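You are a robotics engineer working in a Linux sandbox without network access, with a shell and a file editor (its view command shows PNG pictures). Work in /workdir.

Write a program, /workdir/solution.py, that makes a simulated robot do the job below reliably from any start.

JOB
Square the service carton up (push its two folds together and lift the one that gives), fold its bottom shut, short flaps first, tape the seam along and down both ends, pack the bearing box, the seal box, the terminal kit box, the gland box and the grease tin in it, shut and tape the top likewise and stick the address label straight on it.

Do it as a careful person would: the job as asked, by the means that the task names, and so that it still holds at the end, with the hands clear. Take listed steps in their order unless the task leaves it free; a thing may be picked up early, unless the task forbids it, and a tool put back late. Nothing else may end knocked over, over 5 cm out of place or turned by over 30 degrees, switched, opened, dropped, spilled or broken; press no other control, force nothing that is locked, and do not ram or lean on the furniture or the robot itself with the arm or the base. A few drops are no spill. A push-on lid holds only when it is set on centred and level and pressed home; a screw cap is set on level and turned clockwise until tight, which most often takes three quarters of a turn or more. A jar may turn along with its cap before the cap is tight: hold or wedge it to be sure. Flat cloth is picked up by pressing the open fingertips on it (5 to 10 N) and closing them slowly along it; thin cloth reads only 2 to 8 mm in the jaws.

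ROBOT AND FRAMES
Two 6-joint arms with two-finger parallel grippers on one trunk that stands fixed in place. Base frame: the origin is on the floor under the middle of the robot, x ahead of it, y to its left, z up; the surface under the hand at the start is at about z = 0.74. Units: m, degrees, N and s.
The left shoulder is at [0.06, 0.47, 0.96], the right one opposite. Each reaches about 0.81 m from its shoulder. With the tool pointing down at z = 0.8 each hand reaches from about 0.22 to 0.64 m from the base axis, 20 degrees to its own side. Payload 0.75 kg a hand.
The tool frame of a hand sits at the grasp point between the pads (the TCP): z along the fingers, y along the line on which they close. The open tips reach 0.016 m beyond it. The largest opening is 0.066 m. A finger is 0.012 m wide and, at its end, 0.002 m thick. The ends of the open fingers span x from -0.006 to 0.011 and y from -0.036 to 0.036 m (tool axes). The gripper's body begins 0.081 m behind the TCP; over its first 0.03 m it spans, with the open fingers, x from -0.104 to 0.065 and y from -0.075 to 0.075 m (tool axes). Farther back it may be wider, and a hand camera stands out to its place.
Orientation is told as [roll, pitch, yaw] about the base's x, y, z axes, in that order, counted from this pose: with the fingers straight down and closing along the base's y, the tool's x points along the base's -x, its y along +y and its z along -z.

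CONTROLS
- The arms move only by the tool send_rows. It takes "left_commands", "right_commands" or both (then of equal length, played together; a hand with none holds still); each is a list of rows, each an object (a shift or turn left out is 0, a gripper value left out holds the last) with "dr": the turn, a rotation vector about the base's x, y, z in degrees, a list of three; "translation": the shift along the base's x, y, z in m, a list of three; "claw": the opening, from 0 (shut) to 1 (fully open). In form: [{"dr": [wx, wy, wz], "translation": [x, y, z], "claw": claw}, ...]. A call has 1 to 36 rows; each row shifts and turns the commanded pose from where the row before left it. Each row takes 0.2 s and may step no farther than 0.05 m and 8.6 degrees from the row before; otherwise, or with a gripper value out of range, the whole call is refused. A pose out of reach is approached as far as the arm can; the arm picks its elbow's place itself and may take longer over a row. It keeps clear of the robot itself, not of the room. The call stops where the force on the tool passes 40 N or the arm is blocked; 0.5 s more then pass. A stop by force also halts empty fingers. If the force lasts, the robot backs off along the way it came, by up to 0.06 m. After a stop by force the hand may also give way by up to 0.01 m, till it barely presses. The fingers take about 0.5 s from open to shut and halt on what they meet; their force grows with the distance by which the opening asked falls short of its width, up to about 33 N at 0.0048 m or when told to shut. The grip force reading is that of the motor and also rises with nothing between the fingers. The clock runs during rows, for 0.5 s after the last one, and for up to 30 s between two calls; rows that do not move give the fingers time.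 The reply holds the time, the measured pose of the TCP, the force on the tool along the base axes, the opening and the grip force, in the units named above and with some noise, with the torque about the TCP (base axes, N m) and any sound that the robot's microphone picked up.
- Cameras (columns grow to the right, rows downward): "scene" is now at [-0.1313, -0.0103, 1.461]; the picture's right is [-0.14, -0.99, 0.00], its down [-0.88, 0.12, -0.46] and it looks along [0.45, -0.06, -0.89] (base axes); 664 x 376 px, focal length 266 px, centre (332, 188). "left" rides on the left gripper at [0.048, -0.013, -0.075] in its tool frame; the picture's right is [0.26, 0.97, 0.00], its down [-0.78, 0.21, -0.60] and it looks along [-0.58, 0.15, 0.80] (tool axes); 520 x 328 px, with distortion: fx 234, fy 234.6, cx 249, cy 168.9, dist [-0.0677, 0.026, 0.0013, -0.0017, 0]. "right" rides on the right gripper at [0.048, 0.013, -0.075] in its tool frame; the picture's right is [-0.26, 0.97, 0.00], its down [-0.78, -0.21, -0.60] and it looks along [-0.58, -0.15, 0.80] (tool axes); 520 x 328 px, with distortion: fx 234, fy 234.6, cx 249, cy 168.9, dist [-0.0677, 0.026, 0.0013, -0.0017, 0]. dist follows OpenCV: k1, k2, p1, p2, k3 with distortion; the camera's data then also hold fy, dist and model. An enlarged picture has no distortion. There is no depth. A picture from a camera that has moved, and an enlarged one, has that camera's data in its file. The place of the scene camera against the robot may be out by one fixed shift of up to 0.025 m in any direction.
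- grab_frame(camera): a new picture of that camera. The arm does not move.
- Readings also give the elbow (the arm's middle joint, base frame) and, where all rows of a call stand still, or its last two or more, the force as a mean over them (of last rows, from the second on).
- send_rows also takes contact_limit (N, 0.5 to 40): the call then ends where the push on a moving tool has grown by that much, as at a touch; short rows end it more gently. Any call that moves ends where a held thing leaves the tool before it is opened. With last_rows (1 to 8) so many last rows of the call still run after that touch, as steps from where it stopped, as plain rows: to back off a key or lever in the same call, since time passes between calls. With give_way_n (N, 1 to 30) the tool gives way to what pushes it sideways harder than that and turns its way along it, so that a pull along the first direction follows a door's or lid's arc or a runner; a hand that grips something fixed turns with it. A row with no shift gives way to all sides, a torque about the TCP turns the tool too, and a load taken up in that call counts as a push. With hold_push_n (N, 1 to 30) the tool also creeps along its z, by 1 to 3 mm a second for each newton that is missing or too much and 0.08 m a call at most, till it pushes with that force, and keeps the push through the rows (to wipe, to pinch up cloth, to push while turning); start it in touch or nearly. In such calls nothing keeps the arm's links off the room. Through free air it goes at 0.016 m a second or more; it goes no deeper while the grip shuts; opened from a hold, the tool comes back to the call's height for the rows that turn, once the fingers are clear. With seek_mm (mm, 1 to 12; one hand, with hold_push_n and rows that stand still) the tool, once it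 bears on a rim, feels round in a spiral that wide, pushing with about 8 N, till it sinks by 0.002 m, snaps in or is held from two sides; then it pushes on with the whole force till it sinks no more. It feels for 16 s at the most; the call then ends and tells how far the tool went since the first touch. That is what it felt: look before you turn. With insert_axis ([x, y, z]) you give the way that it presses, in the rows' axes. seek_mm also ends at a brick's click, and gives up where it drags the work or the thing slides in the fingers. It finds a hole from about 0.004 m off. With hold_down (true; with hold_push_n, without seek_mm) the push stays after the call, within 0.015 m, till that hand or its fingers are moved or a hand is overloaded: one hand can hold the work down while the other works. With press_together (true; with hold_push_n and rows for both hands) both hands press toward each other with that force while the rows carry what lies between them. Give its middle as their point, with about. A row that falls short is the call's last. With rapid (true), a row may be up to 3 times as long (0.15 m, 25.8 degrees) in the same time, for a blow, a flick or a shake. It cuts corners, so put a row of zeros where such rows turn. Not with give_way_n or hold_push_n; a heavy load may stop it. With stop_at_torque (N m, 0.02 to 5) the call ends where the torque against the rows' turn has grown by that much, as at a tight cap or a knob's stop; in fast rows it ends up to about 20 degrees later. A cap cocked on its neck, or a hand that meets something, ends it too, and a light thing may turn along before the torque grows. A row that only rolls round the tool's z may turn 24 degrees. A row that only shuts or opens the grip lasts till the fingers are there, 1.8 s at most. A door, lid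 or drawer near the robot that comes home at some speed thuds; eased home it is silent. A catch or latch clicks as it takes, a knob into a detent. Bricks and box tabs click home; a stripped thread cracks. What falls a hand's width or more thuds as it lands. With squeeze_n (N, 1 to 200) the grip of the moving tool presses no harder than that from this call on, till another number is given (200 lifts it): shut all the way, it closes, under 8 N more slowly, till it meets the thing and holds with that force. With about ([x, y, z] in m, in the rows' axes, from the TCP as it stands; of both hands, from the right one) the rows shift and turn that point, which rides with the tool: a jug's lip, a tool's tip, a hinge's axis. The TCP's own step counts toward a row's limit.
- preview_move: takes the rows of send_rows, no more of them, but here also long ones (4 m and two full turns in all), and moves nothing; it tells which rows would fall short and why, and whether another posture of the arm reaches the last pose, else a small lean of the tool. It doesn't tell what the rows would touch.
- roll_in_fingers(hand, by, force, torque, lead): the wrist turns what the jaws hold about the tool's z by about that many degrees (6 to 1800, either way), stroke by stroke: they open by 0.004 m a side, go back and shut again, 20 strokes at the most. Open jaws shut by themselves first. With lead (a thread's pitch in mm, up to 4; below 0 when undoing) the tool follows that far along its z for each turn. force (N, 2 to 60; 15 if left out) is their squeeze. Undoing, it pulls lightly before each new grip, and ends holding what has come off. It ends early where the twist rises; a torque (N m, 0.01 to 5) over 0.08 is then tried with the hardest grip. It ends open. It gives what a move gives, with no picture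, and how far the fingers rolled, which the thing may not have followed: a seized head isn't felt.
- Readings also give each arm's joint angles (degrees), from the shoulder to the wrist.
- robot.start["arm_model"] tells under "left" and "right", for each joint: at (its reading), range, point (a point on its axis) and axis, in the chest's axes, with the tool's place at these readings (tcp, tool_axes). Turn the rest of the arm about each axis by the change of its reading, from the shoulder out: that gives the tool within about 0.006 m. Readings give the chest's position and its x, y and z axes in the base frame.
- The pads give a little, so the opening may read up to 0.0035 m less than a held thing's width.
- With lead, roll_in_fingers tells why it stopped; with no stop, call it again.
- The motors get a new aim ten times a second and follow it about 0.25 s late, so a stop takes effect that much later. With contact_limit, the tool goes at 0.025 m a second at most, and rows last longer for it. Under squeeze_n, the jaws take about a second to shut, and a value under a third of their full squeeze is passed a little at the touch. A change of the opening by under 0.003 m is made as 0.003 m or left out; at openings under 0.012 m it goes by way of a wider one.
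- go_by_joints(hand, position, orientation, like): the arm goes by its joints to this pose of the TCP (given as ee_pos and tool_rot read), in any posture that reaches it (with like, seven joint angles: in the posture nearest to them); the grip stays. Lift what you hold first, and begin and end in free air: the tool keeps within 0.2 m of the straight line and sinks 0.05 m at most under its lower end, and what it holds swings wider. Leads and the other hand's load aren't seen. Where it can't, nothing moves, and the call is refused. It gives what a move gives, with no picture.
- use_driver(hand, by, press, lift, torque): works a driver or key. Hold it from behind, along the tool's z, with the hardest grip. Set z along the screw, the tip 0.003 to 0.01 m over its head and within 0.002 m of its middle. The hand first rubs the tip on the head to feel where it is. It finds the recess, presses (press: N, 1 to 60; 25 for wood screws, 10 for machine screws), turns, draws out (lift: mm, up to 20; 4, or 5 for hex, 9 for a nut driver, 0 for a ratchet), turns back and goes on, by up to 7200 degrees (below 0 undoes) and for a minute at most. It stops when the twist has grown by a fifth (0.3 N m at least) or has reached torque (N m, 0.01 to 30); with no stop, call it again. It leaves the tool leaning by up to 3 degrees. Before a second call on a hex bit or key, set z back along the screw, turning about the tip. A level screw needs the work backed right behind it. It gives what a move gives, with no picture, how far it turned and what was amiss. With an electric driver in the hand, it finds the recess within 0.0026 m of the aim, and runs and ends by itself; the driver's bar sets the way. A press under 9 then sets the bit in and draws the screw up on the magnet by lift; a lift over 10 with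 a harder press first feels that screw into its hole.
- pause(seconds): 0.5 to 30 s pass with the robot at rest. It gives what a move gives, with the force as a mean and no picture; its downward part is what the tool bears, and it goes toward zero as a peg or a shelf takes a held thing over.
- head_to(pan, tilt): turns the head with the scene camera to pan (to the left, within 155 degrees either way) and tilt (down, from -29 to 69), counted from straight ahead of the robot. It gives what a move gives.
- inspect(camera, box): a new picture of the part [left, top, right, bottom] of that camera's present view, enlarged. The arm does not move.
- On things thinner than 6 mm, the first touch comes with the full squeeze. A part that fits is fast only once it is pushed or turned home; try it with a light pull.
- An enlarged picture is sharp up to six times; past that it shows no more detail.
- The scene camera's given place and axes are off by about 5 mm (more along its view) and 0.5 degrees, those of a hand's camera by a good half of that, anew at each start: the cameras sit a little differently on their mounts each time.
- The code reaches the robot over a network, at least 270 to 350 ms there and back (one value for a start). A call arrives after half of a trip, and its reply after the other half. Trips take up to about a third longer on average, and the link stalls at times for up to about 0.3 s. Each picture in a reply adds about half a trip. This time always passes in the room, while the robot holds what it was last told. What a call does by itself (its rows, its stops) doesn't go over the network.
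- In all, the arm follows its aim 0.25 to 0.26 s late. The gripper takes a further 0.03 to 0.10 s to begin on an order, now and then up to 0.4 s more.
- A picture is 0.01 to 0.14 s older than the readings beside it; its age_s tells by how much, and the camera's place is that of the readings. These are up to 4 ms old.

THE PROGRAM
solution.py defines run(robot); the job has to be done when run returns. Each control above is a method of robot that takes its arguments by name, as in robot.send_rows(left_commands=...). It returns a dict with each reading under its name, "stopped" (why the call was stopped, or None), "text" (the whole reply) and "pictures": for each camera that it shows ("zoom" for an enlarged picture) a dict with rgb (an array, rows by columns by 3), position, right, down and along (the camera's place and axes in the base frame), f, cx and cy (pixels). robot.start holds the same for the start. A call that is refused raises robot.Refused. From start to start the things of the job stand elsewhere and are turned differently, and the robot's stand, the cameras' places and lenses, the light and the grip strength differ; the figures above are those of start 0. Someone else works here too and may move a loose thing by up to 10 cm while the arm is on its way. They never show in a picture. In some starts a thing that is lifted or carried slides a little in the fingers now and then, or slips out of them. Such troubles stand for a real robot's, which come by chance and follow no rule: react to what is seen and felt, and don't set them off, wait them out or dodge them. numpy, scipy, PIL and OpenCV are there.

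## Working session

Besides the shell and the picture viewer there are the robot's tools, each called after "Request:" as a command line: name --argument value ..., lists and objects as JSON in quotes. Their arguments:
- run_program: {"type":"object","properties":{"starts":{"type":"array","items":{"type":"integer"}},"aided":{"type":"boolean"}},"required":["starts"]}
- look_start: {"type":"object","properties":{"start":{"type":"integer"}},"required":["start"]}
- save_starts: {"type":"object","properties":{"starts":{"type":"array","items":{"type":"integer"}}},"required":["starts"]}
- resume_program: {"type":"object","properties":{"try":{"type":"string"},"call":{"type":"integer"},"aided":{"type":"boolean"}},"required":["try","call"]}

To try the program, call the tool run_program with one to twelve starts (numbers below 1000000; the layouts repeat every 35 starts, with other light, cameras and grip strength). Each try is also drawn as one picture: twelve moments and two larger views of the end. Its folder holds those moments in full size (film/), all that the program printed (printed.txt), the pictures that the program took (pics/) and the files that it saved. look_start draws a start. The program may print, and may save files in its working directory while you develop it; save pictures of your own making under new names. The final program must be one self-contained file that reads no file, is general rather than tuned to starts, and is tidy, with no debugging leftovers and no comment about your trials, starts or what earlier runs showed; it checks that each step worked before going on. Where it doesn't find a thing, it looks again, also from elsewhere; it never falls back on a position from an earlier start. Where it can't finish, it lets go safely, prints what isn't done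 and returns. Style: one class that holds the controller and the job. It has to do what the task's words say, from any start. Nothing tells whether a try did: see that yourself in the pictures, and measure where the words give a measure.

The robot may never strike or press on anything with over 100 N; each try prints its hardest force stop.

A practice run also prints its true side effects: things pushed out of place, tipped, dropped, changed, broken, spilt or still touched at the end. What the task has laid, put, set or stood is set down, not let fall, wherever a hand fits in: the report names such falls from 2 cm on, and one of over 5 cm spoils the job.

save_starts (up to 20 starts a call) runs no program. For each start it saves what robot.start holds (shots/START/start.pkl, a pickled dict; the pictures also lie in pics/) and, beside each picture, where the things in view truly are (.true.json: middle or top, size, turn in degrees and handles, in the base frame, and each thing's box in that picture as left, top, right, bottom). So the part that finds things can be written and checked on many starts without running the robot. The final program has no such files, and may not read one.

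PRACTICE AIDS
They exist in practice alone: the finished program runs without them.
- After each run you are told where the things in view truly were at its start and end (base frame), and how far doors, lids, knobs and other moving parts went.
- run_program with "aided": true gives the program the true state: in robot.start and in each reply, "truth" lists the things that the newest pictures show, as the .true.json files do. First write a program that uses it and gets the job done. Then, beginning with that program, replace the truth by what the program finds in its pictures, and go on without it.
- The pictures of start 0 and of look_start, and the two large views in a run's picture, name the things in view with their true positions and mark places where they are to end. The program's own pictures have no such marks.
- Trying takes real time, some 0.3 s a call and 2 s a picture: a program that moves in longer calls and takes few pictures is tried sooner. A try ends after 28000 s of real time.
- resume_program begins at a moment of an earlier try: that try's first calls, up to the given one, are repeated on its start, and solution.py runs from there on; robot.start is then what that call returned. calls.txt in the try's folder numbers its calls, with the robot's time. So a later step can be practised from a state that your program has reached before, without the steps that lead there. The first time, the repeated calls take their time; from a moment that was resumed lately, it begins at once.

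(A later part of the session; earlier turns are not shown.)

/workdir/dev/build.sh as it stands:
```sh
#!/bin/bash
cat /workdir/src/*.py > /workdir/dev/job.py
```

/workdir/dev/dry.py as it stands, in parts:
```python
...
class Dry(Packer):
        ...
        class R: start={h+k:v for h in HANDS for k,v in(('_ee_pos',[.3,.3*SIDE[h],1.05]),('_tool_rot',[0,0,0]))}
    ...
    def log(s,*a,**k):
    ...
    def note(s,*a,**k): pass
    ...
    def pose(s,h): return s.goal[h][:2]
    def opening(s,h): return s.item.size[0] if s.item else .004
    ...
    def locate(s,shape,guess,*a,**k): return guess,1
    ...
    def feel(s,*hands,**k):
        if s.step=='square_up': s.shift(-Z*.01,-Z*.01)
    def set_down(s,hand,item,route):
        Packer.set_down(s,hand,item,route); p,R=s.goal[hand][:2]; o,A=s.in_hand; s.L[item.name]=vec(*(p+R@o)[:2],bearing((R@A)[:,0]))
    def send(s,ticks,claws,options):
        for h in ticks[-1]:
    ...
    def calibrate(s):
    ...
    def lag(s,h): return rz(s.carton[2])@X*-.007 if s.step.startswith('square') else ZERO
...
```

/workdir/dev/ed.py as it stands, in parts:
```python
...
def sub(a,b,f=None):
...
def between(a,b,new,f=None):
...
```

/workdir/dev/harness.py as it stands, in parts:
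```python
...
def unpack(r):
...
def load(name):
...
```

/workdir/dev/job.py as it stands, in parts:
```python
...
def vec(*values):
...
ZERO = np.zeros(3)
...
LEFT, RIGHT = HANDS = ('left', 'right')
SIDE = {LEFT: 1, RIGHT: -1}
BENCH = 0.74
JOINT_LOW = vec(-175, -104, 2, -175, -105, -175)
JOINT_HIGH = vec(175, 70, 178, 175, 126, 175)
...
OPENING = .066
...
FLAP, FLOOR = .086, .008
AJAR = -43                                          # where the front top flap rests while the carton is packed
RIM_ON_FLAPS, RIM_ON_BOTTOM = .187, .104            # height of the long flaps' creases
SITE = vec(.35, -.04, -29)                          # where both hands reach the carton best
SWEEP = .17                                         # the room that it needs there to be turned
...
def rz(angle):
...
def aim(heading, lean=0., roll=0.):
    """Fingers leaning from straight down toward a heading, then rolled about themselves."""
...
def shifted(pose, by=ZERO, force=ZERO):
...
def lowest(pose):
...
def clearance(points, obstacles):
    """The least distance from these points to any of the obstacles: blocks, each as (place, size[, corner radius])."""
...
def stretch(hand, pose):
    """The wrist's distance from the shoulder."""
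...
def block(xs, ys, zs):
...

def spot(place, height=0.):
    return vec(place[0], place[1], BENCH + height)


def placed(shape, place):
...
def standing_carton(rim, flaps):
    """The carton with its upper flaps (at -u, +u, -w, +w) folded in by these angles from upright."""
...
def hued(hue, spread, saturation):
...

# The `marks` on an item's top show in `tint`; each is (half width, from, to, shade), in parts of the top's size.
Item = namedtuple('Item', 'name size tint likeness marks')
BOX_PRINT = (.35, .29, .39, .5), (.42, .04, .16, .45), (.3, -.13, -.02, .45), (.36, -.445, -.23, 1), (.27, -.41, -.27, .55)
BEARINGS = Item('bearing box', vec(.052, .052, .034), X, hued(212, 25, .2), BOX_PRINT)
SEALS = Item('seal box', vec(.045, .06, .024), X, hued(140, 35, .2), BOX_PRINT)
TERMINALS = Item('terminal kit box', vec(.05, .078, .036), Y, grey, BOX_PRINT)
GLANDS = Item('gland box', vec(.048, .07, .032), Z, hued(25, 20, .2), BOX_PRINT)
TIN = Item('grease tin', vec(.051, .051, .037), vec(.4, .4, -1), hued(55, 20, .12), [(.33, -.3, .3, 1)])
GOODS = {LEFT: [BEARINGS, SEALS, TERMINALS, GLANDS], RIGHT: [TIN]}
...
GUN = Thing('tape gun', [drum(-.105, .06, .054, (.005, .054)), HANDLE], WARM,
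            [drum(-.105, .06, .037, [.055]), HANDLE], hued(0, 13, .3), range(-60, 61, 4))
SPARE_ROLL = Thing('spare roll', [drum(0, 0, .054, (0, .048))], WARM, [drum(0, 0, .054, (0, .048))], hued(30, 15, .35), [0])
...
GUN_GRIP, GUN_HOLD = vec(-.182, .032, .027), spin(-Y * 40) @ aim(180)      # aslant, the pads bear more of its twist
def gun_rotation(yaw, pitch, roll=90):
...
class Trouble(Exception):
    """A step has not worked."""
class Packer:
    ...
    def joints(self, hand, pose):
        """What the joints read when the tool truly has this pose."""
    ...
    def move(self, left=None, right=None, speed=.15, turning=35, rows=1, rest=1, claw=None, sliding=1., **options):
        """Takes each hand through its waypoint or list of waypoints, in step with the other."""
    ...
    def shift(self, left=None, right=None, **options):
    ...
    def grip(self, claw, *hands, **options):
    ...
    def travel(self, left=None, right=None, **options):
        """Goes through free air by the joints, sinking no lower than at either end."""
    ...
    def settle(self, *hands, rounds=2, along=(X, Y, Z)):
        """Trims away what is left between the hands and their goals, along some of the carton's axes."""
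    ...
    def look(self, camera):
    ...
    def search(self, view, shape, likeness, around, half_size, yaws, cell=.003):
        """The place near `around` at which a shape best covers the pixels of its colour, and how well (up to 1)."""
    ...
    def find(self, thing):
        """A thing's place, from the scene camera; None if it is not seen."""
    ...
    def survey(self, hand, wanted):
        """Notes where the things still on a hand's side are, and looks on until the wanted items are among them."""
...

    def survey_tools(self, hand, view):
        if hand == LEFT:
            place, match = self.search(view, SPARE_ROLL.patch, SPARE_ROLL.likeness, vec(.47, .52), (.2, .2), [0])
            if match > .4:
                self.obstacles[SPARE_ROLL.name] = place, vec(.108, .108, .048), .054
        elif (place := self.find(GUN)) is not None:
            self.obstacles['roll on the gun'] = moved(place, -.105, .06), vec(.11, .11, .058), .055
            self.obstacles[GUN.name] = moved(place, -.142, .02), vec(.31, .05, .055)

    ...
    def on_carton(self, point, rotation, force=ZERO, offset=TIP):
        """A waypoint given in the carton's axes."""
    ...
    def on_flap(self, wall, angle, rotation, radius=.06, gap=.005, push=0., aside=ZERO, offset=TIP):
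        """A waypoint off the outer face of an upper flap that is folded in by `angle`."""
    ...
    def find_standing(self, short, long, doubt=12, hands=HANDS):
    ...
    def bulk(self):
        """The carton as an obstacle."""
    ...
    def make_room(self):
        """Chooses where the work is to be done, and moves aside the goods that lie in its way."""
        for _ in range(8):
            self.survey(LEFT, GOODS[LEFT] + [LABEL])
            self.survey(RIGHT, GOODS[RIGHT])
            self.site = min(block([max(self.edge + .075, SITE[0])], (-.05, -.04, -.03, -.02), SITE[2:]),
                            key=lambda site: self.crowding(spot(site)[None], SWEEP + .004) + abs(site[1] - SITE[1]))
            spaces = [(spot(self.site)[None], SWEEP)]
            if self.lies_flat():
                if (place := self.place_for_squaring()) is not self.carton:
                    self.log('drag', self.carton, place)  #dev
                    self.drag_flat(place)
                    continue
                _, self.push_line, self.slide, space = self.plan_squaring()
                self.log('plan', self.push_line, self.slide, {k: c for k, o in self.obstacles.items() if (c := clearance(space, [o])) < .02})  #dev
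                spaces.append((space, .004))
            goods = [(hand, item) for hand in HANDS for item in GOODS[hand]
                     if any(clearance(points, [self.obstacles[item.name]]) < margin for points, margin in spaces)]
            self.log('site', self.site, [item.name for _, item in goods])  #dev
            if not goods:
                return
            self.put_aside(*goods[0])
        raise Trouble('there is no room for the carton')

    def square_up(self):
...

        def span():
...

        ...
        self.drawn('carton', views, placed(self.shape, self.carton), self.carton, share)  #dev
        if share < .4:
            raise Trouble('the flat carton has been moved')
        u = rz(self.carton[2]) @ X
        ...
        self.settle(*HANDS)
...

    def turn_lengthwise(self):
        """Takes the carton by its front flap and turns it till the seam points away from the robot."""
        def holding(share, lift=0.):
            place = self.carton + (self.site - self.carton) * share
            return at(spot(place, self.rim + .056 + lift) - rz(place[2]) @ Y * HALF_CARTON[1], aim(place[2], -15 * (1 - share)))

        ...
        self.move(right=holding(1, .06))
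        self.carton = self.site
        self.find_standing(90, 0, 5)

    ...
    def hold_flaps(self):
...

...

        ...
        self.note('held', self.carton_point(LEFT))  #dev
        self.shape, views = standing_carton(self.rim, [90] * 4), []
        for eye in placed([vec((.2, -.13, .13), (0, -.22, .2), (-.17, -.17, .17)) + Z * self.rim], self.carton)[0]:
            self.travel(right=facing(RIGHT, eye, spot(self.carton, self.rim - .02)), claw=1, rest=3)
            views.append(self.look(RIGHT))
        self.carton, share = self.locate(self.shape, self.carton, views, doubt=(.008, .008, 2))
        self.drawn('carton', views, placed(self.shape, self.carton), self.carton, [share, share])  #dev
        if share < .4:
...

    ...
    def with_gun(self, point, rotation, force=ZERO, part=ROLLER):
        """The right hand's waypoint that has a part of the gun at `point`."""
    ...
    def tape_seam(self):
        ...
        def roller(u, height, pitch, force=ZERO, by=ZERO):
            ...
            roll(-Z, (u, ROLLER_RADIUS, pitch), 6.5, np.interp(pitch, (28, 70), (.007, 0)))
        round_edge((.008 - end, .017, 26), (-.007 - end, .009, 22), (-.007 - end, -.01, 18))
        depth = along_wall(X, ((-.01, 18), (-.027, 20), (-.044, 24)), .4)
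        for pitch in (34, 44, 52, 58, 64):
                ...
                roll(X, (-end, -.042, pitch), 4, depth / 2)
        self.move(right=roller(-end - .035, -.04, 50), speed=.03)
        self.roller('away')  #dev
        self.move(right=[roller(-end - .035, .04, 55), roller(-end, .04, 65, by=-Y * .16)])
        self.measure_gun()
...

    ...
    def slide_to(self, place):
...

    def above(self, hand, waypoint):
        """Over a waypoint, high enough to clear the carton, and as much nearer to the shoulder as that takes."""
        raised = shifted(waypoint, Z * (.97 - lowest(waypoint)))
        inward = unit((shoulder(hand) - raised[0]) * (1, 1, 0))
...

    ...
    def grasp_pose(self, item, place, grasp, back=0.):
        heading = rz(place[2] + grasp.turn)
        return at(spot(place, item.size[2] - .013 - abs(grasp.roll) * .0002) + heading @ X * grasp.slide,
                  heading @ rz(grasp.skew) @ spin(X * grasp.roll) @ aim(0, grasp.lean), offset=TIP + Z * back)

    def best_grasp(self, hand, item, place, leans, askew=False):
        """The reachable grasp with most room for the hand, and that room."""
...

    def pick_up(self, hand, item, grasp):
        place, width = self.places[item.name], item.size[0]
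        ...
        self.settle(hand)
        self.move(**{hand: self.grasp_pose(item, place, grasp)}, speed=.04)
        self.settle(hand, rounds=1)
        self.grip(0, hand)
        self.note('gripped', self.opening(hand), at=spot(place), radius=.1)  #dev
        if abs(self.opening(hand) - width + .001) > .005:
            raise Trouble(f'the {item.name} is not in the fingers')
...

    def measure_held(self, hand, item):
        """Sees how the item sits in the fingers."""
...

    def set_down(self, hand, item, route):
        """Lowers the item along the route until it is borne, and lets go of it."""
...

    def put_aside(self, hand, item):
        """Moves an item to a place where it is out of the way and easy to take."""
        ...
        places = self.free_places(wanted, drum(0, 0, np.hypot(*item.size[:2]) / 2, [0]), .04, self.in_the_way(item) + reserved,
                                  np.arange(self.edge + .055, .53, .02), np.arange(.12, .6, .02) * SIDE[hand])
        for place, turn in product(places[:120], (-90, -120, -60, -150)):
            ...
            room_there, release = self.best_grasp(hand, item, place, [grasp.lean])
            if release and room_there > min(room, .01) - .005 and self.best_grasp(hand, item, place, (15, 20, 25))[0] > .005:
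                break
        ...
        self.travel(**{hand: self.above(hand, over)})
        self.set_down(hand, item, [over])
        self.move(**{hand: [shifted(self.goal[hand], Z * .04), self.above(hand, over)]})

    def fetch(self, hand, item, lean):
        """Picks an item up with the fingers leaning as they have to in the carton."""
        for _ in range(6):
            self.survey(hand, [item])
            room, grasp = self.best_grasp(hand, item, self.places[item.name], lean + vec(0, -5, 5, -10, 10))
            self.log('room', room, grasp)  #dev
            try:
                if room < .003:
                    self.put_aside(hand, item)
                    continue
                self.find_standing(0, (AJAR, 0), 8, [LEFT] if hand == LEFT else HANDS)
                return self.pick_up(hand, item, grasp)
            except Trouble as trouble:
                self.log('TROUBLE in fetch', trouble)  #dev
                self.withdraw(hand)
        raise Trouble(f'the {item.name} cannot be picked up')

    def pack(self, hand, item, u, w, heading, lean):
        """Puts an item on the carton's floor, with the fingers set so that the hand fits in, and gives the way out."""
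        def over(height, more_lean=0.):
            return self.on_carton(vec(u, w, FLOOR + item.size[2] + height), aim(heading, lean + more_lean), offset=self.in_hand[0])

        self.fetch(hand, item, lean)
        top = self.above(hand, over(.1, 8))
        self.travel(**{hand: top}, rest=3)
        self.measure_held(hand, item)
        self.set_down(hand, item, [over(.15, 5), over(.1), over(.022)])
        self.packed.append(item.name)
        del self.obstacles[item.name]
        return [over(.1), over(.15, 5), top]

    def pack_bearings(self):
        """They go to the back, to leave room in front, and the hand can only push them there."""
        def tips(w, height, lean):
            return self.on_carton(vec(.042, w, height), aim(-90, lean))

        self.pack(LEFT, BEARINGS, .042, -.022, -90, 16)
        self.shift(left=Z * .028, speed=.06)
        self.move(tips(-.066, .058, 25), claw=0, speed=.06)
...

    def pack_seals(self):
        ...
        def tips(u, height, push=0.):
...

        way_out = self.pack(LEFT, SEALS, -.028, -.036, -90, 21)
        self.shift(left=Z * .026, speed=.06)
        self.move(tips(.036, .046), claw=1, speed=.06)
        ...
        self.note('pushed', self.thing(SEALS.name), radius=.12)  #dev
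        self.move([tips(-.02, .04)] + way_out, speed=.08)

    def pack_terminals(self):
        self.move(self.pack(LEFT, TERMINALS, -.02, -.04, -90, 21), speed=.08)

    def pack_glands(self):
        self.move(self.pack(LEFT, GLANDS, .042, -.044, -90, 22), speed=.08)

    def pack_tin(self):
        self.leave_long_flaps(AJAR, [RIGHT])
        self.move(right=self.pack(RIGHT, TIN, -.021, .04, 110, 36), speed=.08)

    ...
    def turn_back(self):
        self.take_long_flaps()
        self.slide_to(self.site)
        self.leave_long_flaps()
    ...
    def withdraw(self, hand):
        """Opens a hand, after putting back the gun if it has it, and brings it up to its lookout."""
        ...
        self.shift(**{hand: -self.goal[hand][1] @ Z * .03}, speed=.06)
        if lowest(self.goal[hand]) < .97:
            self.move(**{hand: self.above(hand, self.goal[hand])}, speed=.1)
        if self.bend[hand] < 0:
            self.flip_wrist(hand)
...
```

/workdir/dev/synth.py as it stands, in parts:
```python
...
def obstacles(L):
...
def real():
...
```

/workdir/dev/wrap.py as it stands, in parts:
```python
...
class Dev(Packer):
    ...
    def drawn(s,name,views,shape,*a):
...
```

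```bash
cd /workdir; cat > dev/k_site2.py <<'E'
import sys; sys.path.insert(0,'/workdir/dev')
from dry import *
L=synth.real()[7]; s=Dry(L); s.calibrate(); s.gun_in_hand=-GUN_HOLD.T@GUN_GRIP,GUN_HOLD.T
def rol(u,h,p): return s.with_gun(spot(s.carton,s.rim+.002)+rz(s.carton[2])@vec(u,0,h),gun_rotation(s.carton[2],p))
for x in (.35,.375):
  for y in (-.04,-.07,-.09,-.11):
    o=[]
    for yaw in (-20,-24,-28,-32):
        s.carton=vec(x,y,yaw); r=[]
        far=near=0; mq=999; lm=0
        for s.rim in (RIM_ON_FLAPS,RIM_ON_BOTTOM):
            F=[rol(.156,-.04,104),rol(.14,-.048,108),rol(.138,.012,97),rol(.087,.012,97)]; N=[rol(-.143,-.01,18),rol(-.136,-.044,24),rol(-.171,-.04,50),rol(-.171,.04,55)]
            far=max(far,*[stretch(RIGHT,p) for p in F]); near=max(near,*[stretch(RIGHT,p) for p in N])
            for p in F+N: q=s.joints(RIGHT,p); mq=min(mq,np.minimum(q-JOINT_LOW,JOINT_HIGH-q).min(),abs(q[4]))
            for p in (s.on_flap(Y,90,aim(0,40),.06,.008,0,vec(-.03,-OPENING/2,0)),s.on_carton(vec(0,.06,s.rim),aim(-90,45)),s.on_flap(Y,86,aim(-90,55),.066)): lm=max(lm,stretch(LEFT,p))
        o.append('%d: %.3f %.3f q%.0f L%.3f'%(yaw,far,near,mq,lm))
    print(x,y,' | '.join(o))
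import pickle
for n,L in sorted(synth.real().items()):
    ob=synth.obstacles(L); out=[]
    x=max(L['nominal'][0]-.195+.075,.35)
    for y in (-.06,-.08,-.1):
        pts=placed([block(np.linspace(-.124,.124,9),np.linspace(-.089,.089,7),[0])],vec(x,y,-27))[0]
        out.append(min((round(clearance(pts,[o])*1e3),k[:4]) for k,o in ob.items() if k!='poster' and o[0][1]<-.1))
    print(n,out,end='; ')
E
python3 dev/k_site2.py
```

```text
0.35 -0.04 -20: 0.569 0.492 q31 L0.496 | -24: 0.550 0.513 q27 L0.506 | -28: 0.532 0.533 q22 L0.520 | -32: 0.517 0.557 q16 L0.534
0.35 -0.07 -20: 0.559 0.468 q33 L0.524 | -24: 0.541 0.488 q31 L0.526 | -28: 0.523 0.508 q27 L0.539 | -32: 0.507 0.529 q22 L0.553
0.35 -0.09 -20: 0.554 0.453 q35 L0.543 | -24: 0.536 0.472 q34 L0.539 | -28: 0.517 0.492 q30 L0.552 | -32: 0.500 0.512 q25 L0.566
0.35 -0.11 -20: 0.549 0.438 q36 L0.561 | -24: 0.531 0.457 q36 L0.554 | -28: 0.513 0.476 q32 L0.566 | -32: 0.495 0.496 q28 L0.580
0.375 -0.04 -20: 0.590 0.490 q25 L0.511 | -24: 0.572 0.510 q28 L0.525 | -28: 0.553 0.531 q23 L0.539 | -32: 0.536 0.552 q17 L0.553
0.375 -0.07 -20: 0.581 0.466 q28 L0.531 | -24: 0.563 0.486 q32 L0.544 | -28: 0.544 0.506 q28 L0.557 | -32: 0.526 0.526 q23 L0.571
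0.375 -0.09 -20: 0.576 0.450 q29 L0.549 | -24: 0.558 0.469 q34 L0.557 | -28: 0.539 0.489 q31 L0.570 | -32: 0.521 0.510 q26 L0.584
0.375 -0.11 -20: 0.571 0.435 q30 L0.568 | -24: 0.553 0.454 q35 L0.571 | -28: 0.535 0.473 q33 L0.584 | -32: 0.517 0.493 q29 L0.597
0 [(86, 'grea'), (66, 'grea'), (47, 'grea')]; 1 [(147, 'gun '), (129, 'gun '), (111, 'gun ')]; 2 [(18, 'grea'), (-2, 'grea'), (-20, 'grea')]; 3 [(182, 'grea'), (164, 'grea'), (146, 'grea')]; 4 [(134, 'gun '), (115, 'gun '), (95, 'gun ')]; 5 [(184, 'grea'), (164, 'grea'), (145, 'grea')]; 7 [(155, 'gun '), (137, 'gun '), (120, 'gun ')]; 10 [(236, 'gun '), (217, 'gun '), (199, 'gun ')]; 12 [(123, 'gun '), (105, 'gun '), (87, 'gun ')]; 14 [(210, 'grea'), (191, 'grea'), (172, 'grea')]; 16 [(210, 'grea'), (191, 'grea'), (172, 'grea')]; 21 [(131, 'grea'), (113, 'grea'), (96, 'grea')]; 22 [(45, 'grea'), (28, 'grea'), (12, 'grea')]; 23 [(122, 'gun '), (103, 'gun '), (83, 'gun ')]; 
```

```bash
cd /workdir; cat > /tmp/e1.py <<'E'
from ed import *
# taping place
sub('''    def turn_lengthwise(self):''','''    def taping_place(self):
        """Where the right arm has reach to spare at both ends of the seam."""
        return self.site + vec(0, -.025, 80 * (SITE[0] - self.site[0]))

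    def turn_lengthwise(self):''')
sub("place = self.carton + (self.site - self.carton) * share\n","place = self.carton + (self.taping_place() - self.carton) * share\n")
sub("        self.carton = self.site\n","        self.carton = self.taping_place()\n")
sub("self.slide_to(self.site)","self.slide_to(self.taping_place())")
sub("SITE = vec(.35, -.04, -29) ","SITE = vec(.35, -.04, -28) ")
sub("spaces = [(spot(self.site)[None], SWEEP)]","spaces = [(spot(self.site)[None], SWEEP), (placed([FOOTPRINT], self.taping_place())[0], .012)]")
sub('''def spot(place, height=0.):''','''FOOTPRINT = block(np.linspace(-.124, .124, 9), np.linspace(-.089, .089, 7), [0])


def spot(place, height=0.):''')
sub("""        if share < .4:
            raise Trouble('the carton has been pushed away')""","""        if share < .25:
            raise Trouble('the carton has been pushed away')""")
# withdrawal
sub('''    def above(self, hand, waypoint):
        """Over a waypoint, high enough to clear the carton, and as much nearer to the shoulder as that takes."""
        raised = shifted(waypoint, Z * (.97 - lowest(waypoint)))''','''    def above(self, hand, waypoint, height=.97):
        """Over a waypoint, high enough to clear the carton, and as much nearer to the shoulder as that takes."""
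        raised = shifted(waypoint, Z * max(0, height - lowest(waypoint)))''')
sub('''        if lowest(self.goal[hand]) < .97:
            self.move(**{hand: self.above(hand, self.goal[hand])}, speed=.1)
''','''        self.move(**{hand: self.above(hand, self.goal[hand], max(.97, BENCH + self.bulk()[1][2] + .02))}, speed=.1)
''')
sub('''        self.shape, views = standing_carton(self.rim, [90] * 4), []
''','''        shut, views = standing_carton(self.rim, [90] * 4), []
''')
sub('''self.locate(self.shape, self.carton, views, doubt=(.008, .008, 2))
        self.drawn('carton', views, placed(self.shape, self.carton), self.carton, [share, share])''','''self.locate(shut, self.carton, views, doubt=(.008, .008, 2))
        self.drawn('carton', views, placed(shut, self.carton), self.carton, [share, share])''')
sub("(-.007 - end, .009, 22), (-.007 - end, -.01, 18))","(-.007 - end, .009, 23), (-.007 - end, -.01, 20))")
sub("((-.01, 18), (-.027, 20), (-.044, 24))","((-.01, 20), (-.027, 22), (-.044, 26))")
# picking
sub("item.size[2] - .013 - abs(grasp.roll) * .0002)","item.size[2] - .016 - abs(grasp.roll) * .0001)")
sub('''        self.move(**{hand: self.grasp_pose(item, place, grasp)}, speed=.04)
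        self.settle(hand, rounds=1)
''','''        self.move(**{hand: self.grasp_pose(item, place, grasp)}, speed=.04)
        if self.lag(hand)[2] < -.005:
            raise Trouble(f'the fingers do not get down beside the {item.name}')
        self.settle(hand, rounds=1)
''')
between("    def set_down(self, hand, item, route):","    def put_aside",'''    def set_down(self, hand, item, routes, floor=0.):
        """Lowers the item from the end of one route after another until it reaches the floor, and lets go of it."""
        for route in routes:
            self.move(**{hand: route}, speed=.08)
            self.settle(hand)
            self.feel(hand, step=.005, most=.08)
            point, rotation = self.pose(hand)
            height = (point + rotation @ self.middle_in_hand(item))[2] - item.size[2] / 2 - BENCH
            self.log('rests at', height)  #dev
            if height < floor + .011:
                break
        if self.opening(hand) < item.size[0] - .01:
            raise Trouble(f'the {item.name} has slipped out of the fingers')
        self.load[hand] = 0, ZERO
        self.grip(min(1, (item.size[0] + .01) / OPENING), hand)
        self.note('set', at=self.goal[hand][0], radius=.12)  #dev

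    def middle_in_hand(self, item):
        return self.in_hand[0] - self.in_hand[1][:, 2] * item.size[2] / 2

''')
sub("self.set_down(hand, item, [over])\n","self.set_down(hand, item, [[over]])\n")
between("    def fetch(self","    def pack_bearings",'''    def fetch(self, hand, item, lean):
        """Picks an item up with the fingers leaning as they have to in the carton, after moving it if that takes more room."""
        for attempt in range(7):
            self.survey(hand, [item])
            room, grasp = self.best_grasp(hand, item, self.places[item.name], lean + vec(0, -4, 4, 8))
            self.log('room', room, grasp)  #dev
            try:
                if room < .003 or attempt == 3:
                    self.put_aside(hand, item)
                    continue
                self.find_standing(0, (AJAR, 0), 8, [LEFT] if hand == LEFT else HANDS)
                self.pick_up(hand, item, grasp)
                return self.measure_held(hand, item)
            except Trouble as trouble:
                self.log('TROUBLE in fetch', trouble)  #dev
                self.withdraw(hand)
        raise Trouble(f'the {item.name} cannot be picked up')

    def pack(self, hand, item, u, w, heading, lean):
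        """Puts an item level on the carton's floor, with the fingers set so that the hand fits in, and gives the way out."""
        def over(height, inward=0., more_lean=0., along=0.):
            return self.on_carton(vec(u + along, w - np.sign(w) * inward, FLOOR + item.size[2] / 2 + height),
                                  aim(heading, level + more_lean), offset=self.middle_in_hand(item))

        level = lean
        self.fetch(hand, item, lean)
        top = self.above(hand, over(.1, .012, 8))
        self.travel(**{hand: top}, rest=3)
        self.measure_held(hand, item)
        level = np.clip(np.degrees(np.arctan2(*-self.in_hand[1][::2, 2])), lean - 5, lean + 5)
        routes = [[over(.15, .012, 5), over(.1, .012), over(.055, .012), over(.045)]]
        routes += [[over(.045), over(.045, inward, 0, along)] for inward, along in ((.006, 0), (-.005, 0), (0, -.006), (0, .006))]
        self.set_down(hand, item, routes, FLOOR)
        self.packed.append(item.name)
        del self.obstacles[item.name]
        return [over(.045), over(.1, .012), over(.15, .012, 5), top]

''')
sub("self.pack(LEFT, BEARINGS, .042, -.022, -90, 16)","self.pack(LEFT, BEARINGS, .042, -.022, -90, 16)")
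sub("TERMINALS, -.02, -.04, -90, 21","TERMINALS, -.02, -.036, -90, 21")
sub("GLANDS, .042, -.044, -90, 22","GLANDS, .042, -.04, -90, 22")
sub("TIN, -.021, .04, 110, 36","TIN, -.021, .041, 110, 36")
sub("self.move([tips(-.02, .04)] + way_out, speed=.08)","self.move([tips(-.02, .04)] + way_out, speed=.08)")
sub("self.shift(left=Z * .028, speed=.06)","self.shift(left=Z * .031, speed=.06)")
sub("self.shift(left=Z * .026, speed=.06)","self.shift(left=Z * .029, speed=.06)")
E
PYTHONPATH=dev python3 /tmp/e1.py
python3 - <<'E'
import re
s=open('/workdir/dev/dry.py').read()
s=s.replace("""    def set_down(s,hand,item,route):
        Packer.set_down(s,hand,item,route);""","""    def set_down(s,hand,item,routes,floor=0):
        s.floor=floor; Packer.set_down(s,hand,item,routes,floor);""")
s=s.replace("""        if s.step=='square_up': s.shift(-Z*.01,-Z*.01)
""","""        if s.step=='square_up': s.shift(-Z*.01,-Z*.01)
        if k.get('most')==.08:
            h=hands[0]; p,R=s.goal[h][:2]; s.shift(**{h:-Z*((p+R@s.middle_in_hand(s.item))[2]-s.item.size[2]/2-BENCH-s.floor)})
""")
open('/workdir/dev/dry.py','w').write(s)
E
OMP_NUM_THREADS=1 timeout 550 python3 dev/dry.py -c
```

```text
0 site [ 0.35 -0.04] line -0.036 slide 0.06 bearing:12 grease :19 | drag [  0.383   0.018 -87.   ] by [-0.028  0.     0.   ]
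1 site [ 0.35 -0.04] line -0.036 slide 0.07 address:13 roll on:19 | drag [  0.436  -0.015 -88.   ] by [ 0.  0. -2.] ; pack_seals: aside seal box [0.282 0.242]->[0.297 0.34 ]
2 site [ 0.35 -0.04] line 0.000 slide 0.14  | make_room: aside grease tin [ 0.361 -0.211]->[ 0.3  -0.26] ; pack_tin: aside grease tin [ 0.3  -0.26]->[ 0.3  -0.26] ; pack_tin: aside grease tin [ 0.3  -0.26]->[ 0.3  -0.26] ; pack_tin: aside grease tin [ 0.3  -0.26]->[ 0.3  -0.26] ; pack_tin: aside grease tin [ 0.3  -0.26]->[ 0.3  -0.26] ; pack_tin: aside grease tin [ 0.3  -0.
3 site [ 0.35 -0.04] line 0.000 slide 0.03 platfor:16 termina:9 tape gu:9 | drag [  0.383  -0.044 -78.   ] by [ -0.051   0.025 -12.   ] ; pack_seals: aside seal box [0.471 0.362]->[0.437 0.28 ]
4 site [ 0.35 -0.04] line 0.000 slide 0.10 termina:11 address:8 roll on:18 | make_room: aside bearing box [0.237 0.078]->[0.497 0.3  ]
5 site [ 0.37 -0.05] line -0.036 slide 0.02 bearing:13 grease :15 | pack_bearings: aside bearing box [0.411 0.154]->[0.37 0.2 ] ; pack_terminals: aside terminal kit box [0.554 0.199]->[0.41 0.28]
7 site [ 0.35 -0.04] line 0.000 slide 0.05  | drag [  0.382  -0.019 -77.   ] by [  0.      0.025 -13.   ] ; make_room: aside gland box [0.33  0.166]->[0.34 0.38] ; pack_terminals: aside terminal kit box [0.567 0.087]->[0.38 0.26]
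10 site [ 0.35 -0.05] line -0.018 slide 0.06 address:13 grease :14 | drag [   0.45    -0.097 -104.   ] by [0.    0.025 0.   ] ; pack_bearings: aside bearing box [0.328 0.156]->[0.44 0.3 ] ; pack_glands: aside gland box [0.634 0.267]->[0.42 0.28]
12 site [ 0.35 -0.04] line -0.018 slide 0.08 address:18 roll on:12 | drag [   0.446    0.031 -102.   ] by [-0.03  0.   12.  ]
14 site [ 0.37 -0.04] line -0.036 slide 0.06 address:20 | pack_bearings: aside bearing box [0.413 0.163]->[0.43 0.2 ] ; pack_glands: aside gland box [0.605 0.297]->[0.41 0.28]
16 site [ 0.37 -0.04] line -0.036 slide 0.06 address:20 | make_room: aside bearing box [0.336 0.121]->[0.49 0.28] ; pack_terminals: aside terminal kit box [0.491 0.163]->[0.49 0.24]
21 site [ 0.35 -0.04] line -0.036 slide 0.08 bearing:6 gland b:13 | pack_terminals: aside terminal kit box [0.316 0.41 ]->[0.42 0.28]
22 site [ 0.35 -0.02] line 0.000 slide 0.17 termina:12 | 
23 site [ 0.35 -0.04] line -0.036 slide 0.05 termina:17 roll on:14 | drag [  0.39    0.035 -90.   ] by [ 0.   -0.03  0.  ]
make_room               left   stretch 0.576 (10) margin 10 q2 (10)
square_up               right  stretch 0.571 (22) margin 21 q-2 (22)
fold_long_flaps         left   stretch 0.572 (5) margin 23 q-2 (5)
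tape_seam               right  stretch 0.535 (16) margin 32 q-2 (22)
tape_seam               left   stretch 0.576 (5) margin 25 q-2 (5)
open_front_flap         right  stretch 0.557 (16) margin 19 q-2 (5)
pack_bearings           left   stretch 0.571 (3) margin 10 q-5 (2)
pack_seals              left   stretch 0.563 (3) margin 9 q-5 (4)
pack_terminals          left   stretch 0.557 (7) margin 10 q-5 (2)
pack_glands             left   stretch 0.571 (3) margin 9 q-5 (3)
close_front_flap        right  stretch 0.562 (22) margin 25 q5 (22)
tape_seamT              right  stretch 0.515 (22) margin 21 q-5 (0)
tape_seamT              left   stretch 0.557 (5) margin 13 q-5 (22)
NEAR tape_seamT right platform 10 [(-4, 0), (-4, 1), (-4, 3), (-4, 4), (-4, 7)]
NEAR lay_on_end left feeder 1 [(0, 4)]
NEAR pack_glands left feeder 1 [(3, 10)]
```

```bash
cd /workdir; cat > /tmp/e2.py <<'E'
from ed import *
sub("return self.site + vec(0, -.025, 80 * (SITE[0] - self.site[0]))","return vec(self.site[0], max(self.site[1] - .025, -.06), SITE[2] + 80 * (SITE[0] - self.site[0]))")
sub("roller(-end - .035, -.04, 50), speed=.03)","roller(-end - .02, -.03, 52), speed=.03)")
sub("[roller(-end - .035, .04, 55),","[roller(-end - .025, .04, 55),")
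sub("""# The `marks` on an item's top show in `tint`; each is (half width, from, to, shade), in parts of the top's size.
Item = namedtuple('Item', 'name size tint likeness marks')""","""# The `marks` on an item's top show in `tint`; each is (half width, from, to, shade), in parts of the top's size.
# The fingers have to `lean` so much for the hand to fit into the carton with it.
Item = namedtuple('Item', 'name size tint likeness marks lean', defaults=[0])""")
sub("hued(212, 25, .2), BOX_PRINT)","hued(212, 25, .2), BOX_PRINT, 16)")
sub("hued(140, 35, .2), BOX_PRINT)","hued(140, 35, .2), BOX_PRINT, 21)")
sub("Y, grey, BOX_PRINT)","Y, grey, BOX_PRINT, 21)")
sub("hued(25, 20, .2), BOX_PRINT)","hued(25, 20, .2), BOX_PRINT, 22)")
sub("[(.33, -.3, .3, 1)])","[(.33, -.3, .3, 1)], 36)")
sub("self.best_grasp(hand, item, place, (15, 20, 25))[0] > .005","self.packing_grasp(hand, item, place)[0] > .005")
sub("""    def pick_up(self, hand, item, grasp):""","""    def packing_grasp(self, hand, item, place):
        return self.best_grasp(hand, item, place, item.lean + vec(0, -4, 4, 8))

    def pick_up(self, hand, item, grasp):""")
sub("def fetch(self, hand, item, lean):","def fetch(self, hand, item):")
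sub("self.best_grasp(hand, item, self.places[item.name], lean + vec(0, -4, 4, 8))","self.packing_grasp(hand, item, self.places[item.name])")
sub("def pack(self, hand, item, u, w, heading, lean):","def pack(self, hand, item, u, w, heading=-90):")
sub("""        level = lean
        self.fetch(hand, item, lean)""","""        level = item.lean
        self.fetch(hand, item)""")
sub("lean - 5, lean + 5)","item.lean - 5, item.lean + 5)")
sub(", -.022, -90, 16)",", -.022)"); sub("-.028, -.036, -90, 21)","-.028, -.036)"); sub("-.02, -.036, -90, 21)","-.02, -.036)"); sub(".042, -.04, -90, 22)",".042, -.04)"); sub(".041, 110, 36)",".041, 110)")
sub("np.arange(self.edge + .055, .53, .02), np.arange(.12, .6, .02) * SIDE[hand])","np.arange(self.edge + .055, .53, .02), np.arange(.12, .6, .02) * SIDE[hand])")
E
PYTHONPATH=dev python3 /tmp/e2.py
OMP_NUM_THREADS=1 timeout 550 python3 dev/dry.py -c 2 5 16 22 0 | cut -c1-400
```

```text
0 site [ 0.35 -0.04] line -0.036 slide 0.06 bearing:12 grease :19 | drag [  0.383   0.018 -87.   ] by [-0.028  0.     0.   ]
2 site [ 0.35 -0.04] line 0.000 slide 0.14  | make_room: aside grease tin [ 0.361 -0.211]->[ 0.3  -0.26] ; pack_tin: aside grease tin [ 0.3  -0.26]->[ 0.3  -0.58]
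5 site [ 0.37 -0.05] line -0.036 slide 0.02 bearing:13 grease :15 | pack_bearings: aside bearing box [0.411 0.154]->[0.37 0.2 ] ; pack_terminals: aside terminal kit box [0.554 0.199]->[0.41 0.28]
16 site [ 0.37 -0.04] line -0.036 slide 0.06 address:20 | make_room: aside bearing box [0.336 0.121]->[0.49 0.28] ; pack_terminals: aside terminal kit box [0.491 0.163]->[0.49 0.24]
22 site [ 0.35 -0.02] line 0.000 slide 0.17 termina:12 | 
square_up               right  stretch 0.571 (22) margin 21 q-2 (22)
fold_long_flaps         left   stretch 0.565 (16) margin 26 q-2 (5)
tape_seam               right  stretch 0.536 (16) margin 32 q-2 (22)
tape_seam               left   stretch 0.566 (16) margin 28 q-5 (0)
open_front_flap         right  stretch 0.557 (16) margin 19 q-2 (5)
pack_bearings           left   stretch 0.569 (5) margin 10 q-5 (2)
pack_seals              left   stretch 0.561 (5) margin 14 q-2 (5)
close_front_flap        right  stretch 0.562 (22) margin 25 q5 (22)
tape_seamT              right  stretch 0.515 (22) margin 21 q-5 (0)
tape_seamT              left   stretch 0.547 (16) margin 13 q-5 (22)
```

```bash
cd /workdir; ls shots | tr '\n' ' '; ls shots/2 shots/2/pics 2>/dev/null; python3 - <<'E'
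import cv2,glob,numpy as np
ims=[]
for n in (0,1,2,3,4,5,10,14,22):
    f=sorted(glob.glob(f'/workdir/runs/09[45]_start{n}/pics/*scene*.png'))
    im=cv2.imread(f[min(1,len(f)-1)]); im=cv2.resize(im[60:260],(664,200)); cv2.putText(im,str(n),(5,20),0,.7,(0,255,255),2); ims.append(im)
ims.append(ims[0]*0)
cv2.imwrite('/workdir/dev/v.png',np.vstack([np.hstack(ims[i:i+2]) for i in range(0,10,2)]))
E
```

```text
0 1 10 11 12 13 14 15 16 17 18 19 2 20 21 22 23 24 3 4 5 6 7 8 9 shots/2:
pics
start.pkl

shots/2/pics:
000_left.json
000_left.png
000_left.true.json
000_right.json
000_right.png
000_right.true.json
000_scene.json
000_scene.png
000_scene.true.json
```

View /workdir/dev/v.png

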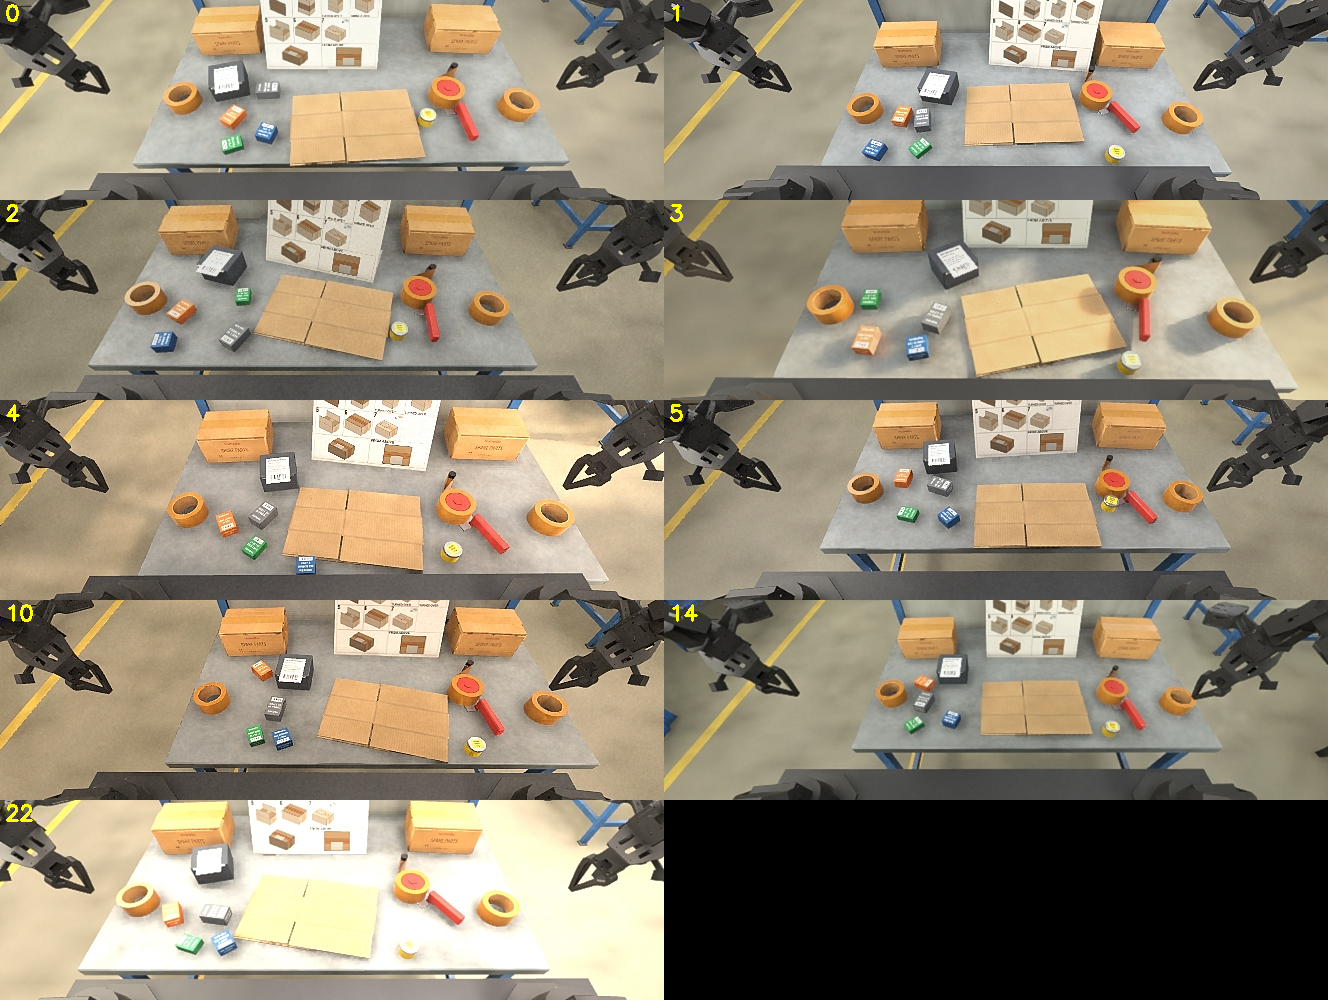

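```bash
cd /workdir; cat > /tmp/e3.py <<'E'
from ed import *
between("    def survey_tools","            self.obstacles['roll on the gun']",'''    def survey_tools(self, hand, view):
        place, match = self.search(view, SPARE_ROLL.patch, SPARE_ROLL.likeness, vec(.47, .6 * SIDE[hand]), (.2, .2), [0])
        self.log('roll', place, match)  #dev
        if match > .4:
            self.obstacles[f'{hand} {SPARE_ROLL.name}'] = place, vec(.108, .108, .048), .054
        if hand == RIGHT and (place := self.find(GUN)) is not None:
''')
E
PYTHONPATH=dev python3 /tmp/e3.py; dev/build.sh; cat > /tmp/t.py <<'E'
import sys,pickle,glob; sys.path.insert(0,'/workdir/dev')
from job import *
import harness,synth
np.set_printoptions(precision=3,suppress=True)
Ls=synth.real()
for n in (0,1,2,3,4,5,7,10,14,22):
    d=sorted(glob.glob(f'/workdir/runs/09[45]_start{n}'))[-1]
    class R: start=harness.unpack(harness.load(d)[0][2])
    log=harness.load(d); s=Packer(R)
    e=[x for x in log if x[0]=='grab_frame' and x[1]['camera']=='scene'][0]
    s.call=lambda *a,**k: harness.unpack(e[2]); v=s.look('scene')
    print(n,Ls[n]['nominal'][:2],Ls[n]['tape gun'][:2],*[ (lambda r:f'{r[0][:2]} {r[1]:.2f} d{r[0][:2]-Ls[n]["nominal"][:2]}')(s.search(v,SPARE_ROLL.patch,SPARE_ROLL.likeness,vec(.47,y),(.2,.2),[0])) for y in (.6,-.6)])
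E
python3 /tmp/t.py; grep -n "def obstacles" -A12 dev/synth.py
```

```text
0 [0.44  0.035] [ 0.612 -0.438] [0.504 0.526] 0.87 d[0.064 0.491] [ 0.474 -0.641] 0.89 d[ 0.034 -0.676]
1 [ 0.39  -0.015] [ 0.623 -0.388] [0.471 0.49 ] 0.86 d[0.081 0.505] [ 0.426 -0.671] 0.87 d[ 0.036 -0.656]
2 [0.44  0.135] [ 0.616 -0.361] [0.498 0.637] 0.66 d[0.058 0.502] [ 0.459 -0.524] 0.88 d[ 0.019 -0.659]
3 [ 0.39  -0.015] [ 0.601 -0.506] [0.465 0.499] 0.88 d[0.075 0.514] [ 0.417 -0.68 ] 0.76 d[ 0.027 -0.665]
4 [ 0.39  -0.015] [ 0.562 -0.396] [0.453 0.466] 0.76 d[0.063 0.481] [ 0.42 -0.68] 0.82 d[ 0.03  -0.665]
5 [ 0.49  -0.015] [ 0.672 -0.441] [0.555 0.487] 0.75 d[0.065 0.502] [ 0.519 -0.668] 0.89 d[ 0.029 -0.653]
7 [ 0.44  -0.015] [ 0.62  -0.438] [0.513 0.478] 0.84 d[0.073 0.493] [ 0.462 -0.68 ] 0.88 d[ 0.022 -0.665]
10 [ 0.44  -0.065] [ 0.64  -0.508] [0.507 0.439] 0.51 d[0.067 0.504] [ 0.465 -0.725] 0.82 d[ 0.025 -0.66 ]
14 [ 0.49  -0.065] [ 0.663 -0.512] [0.552 0.442] 0.57 d[0.062 0.507] [ 0.51  -0.731] 0.83 d[ 0.02  -0.666]
22 [0.44  0.135] [ 0.659 -0.251] [0.483 0.616] 0.59 d[0.043 0.481] [ 0.444 -0.515] 0.54 d[ 0.004 -0.65 ]
5:def obstacles(L):
6-    o={i.name:(L[i.name],i.size,.0255*(i is TIN)) for i in ITEMS}
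7-    o['feeder']=(moved(L['address label'],y=.026),FEEDER); g=L['tape gun']
8-    o['gun roll']=(moved(g,-.105,.06),vec(.11,.11,.058),.055); o['gun']=(moved(g,-.142,.02),vec(.31,.05,.055))
9-    o["poster"]=(L["poster"],vec(.42,.193,.135)); o['platform']=(ZERO,vec(.36,1.6,.093))
10-    for k,d in(('roll l',(.05,.48,0)),('roll r',(.01,-.65,0))): o[k]=(L['nominal']+d,vec(.108,.108,.048),.054)
11-    return o
12-def real():
13-    out={}
14-    for n,T in sorted(pickle.load(open('/workdir/dev/layouts.pkl','rb')).items()):
15-        P=lambda k:vec(*T[k]['centre'][:2],T[k].get('yaw',0)); r=P('parcel tape roll')*(1,1,0); nom=r-(.05,.48,0) if r[1]>0 else r+(-.01,.65,0)
16-        L={i.name:P(i.name) for i in ITEMS+[LABEL]}; L.update({'nominal':nom,'c':P('c'),'tape gun':moved(P('red tape gun'),.142,-.051),'poster':P('leaflet') if 'leaflet' in T else nom+(.399,-.105,-90)}); out[n]=L
17-    return out
```

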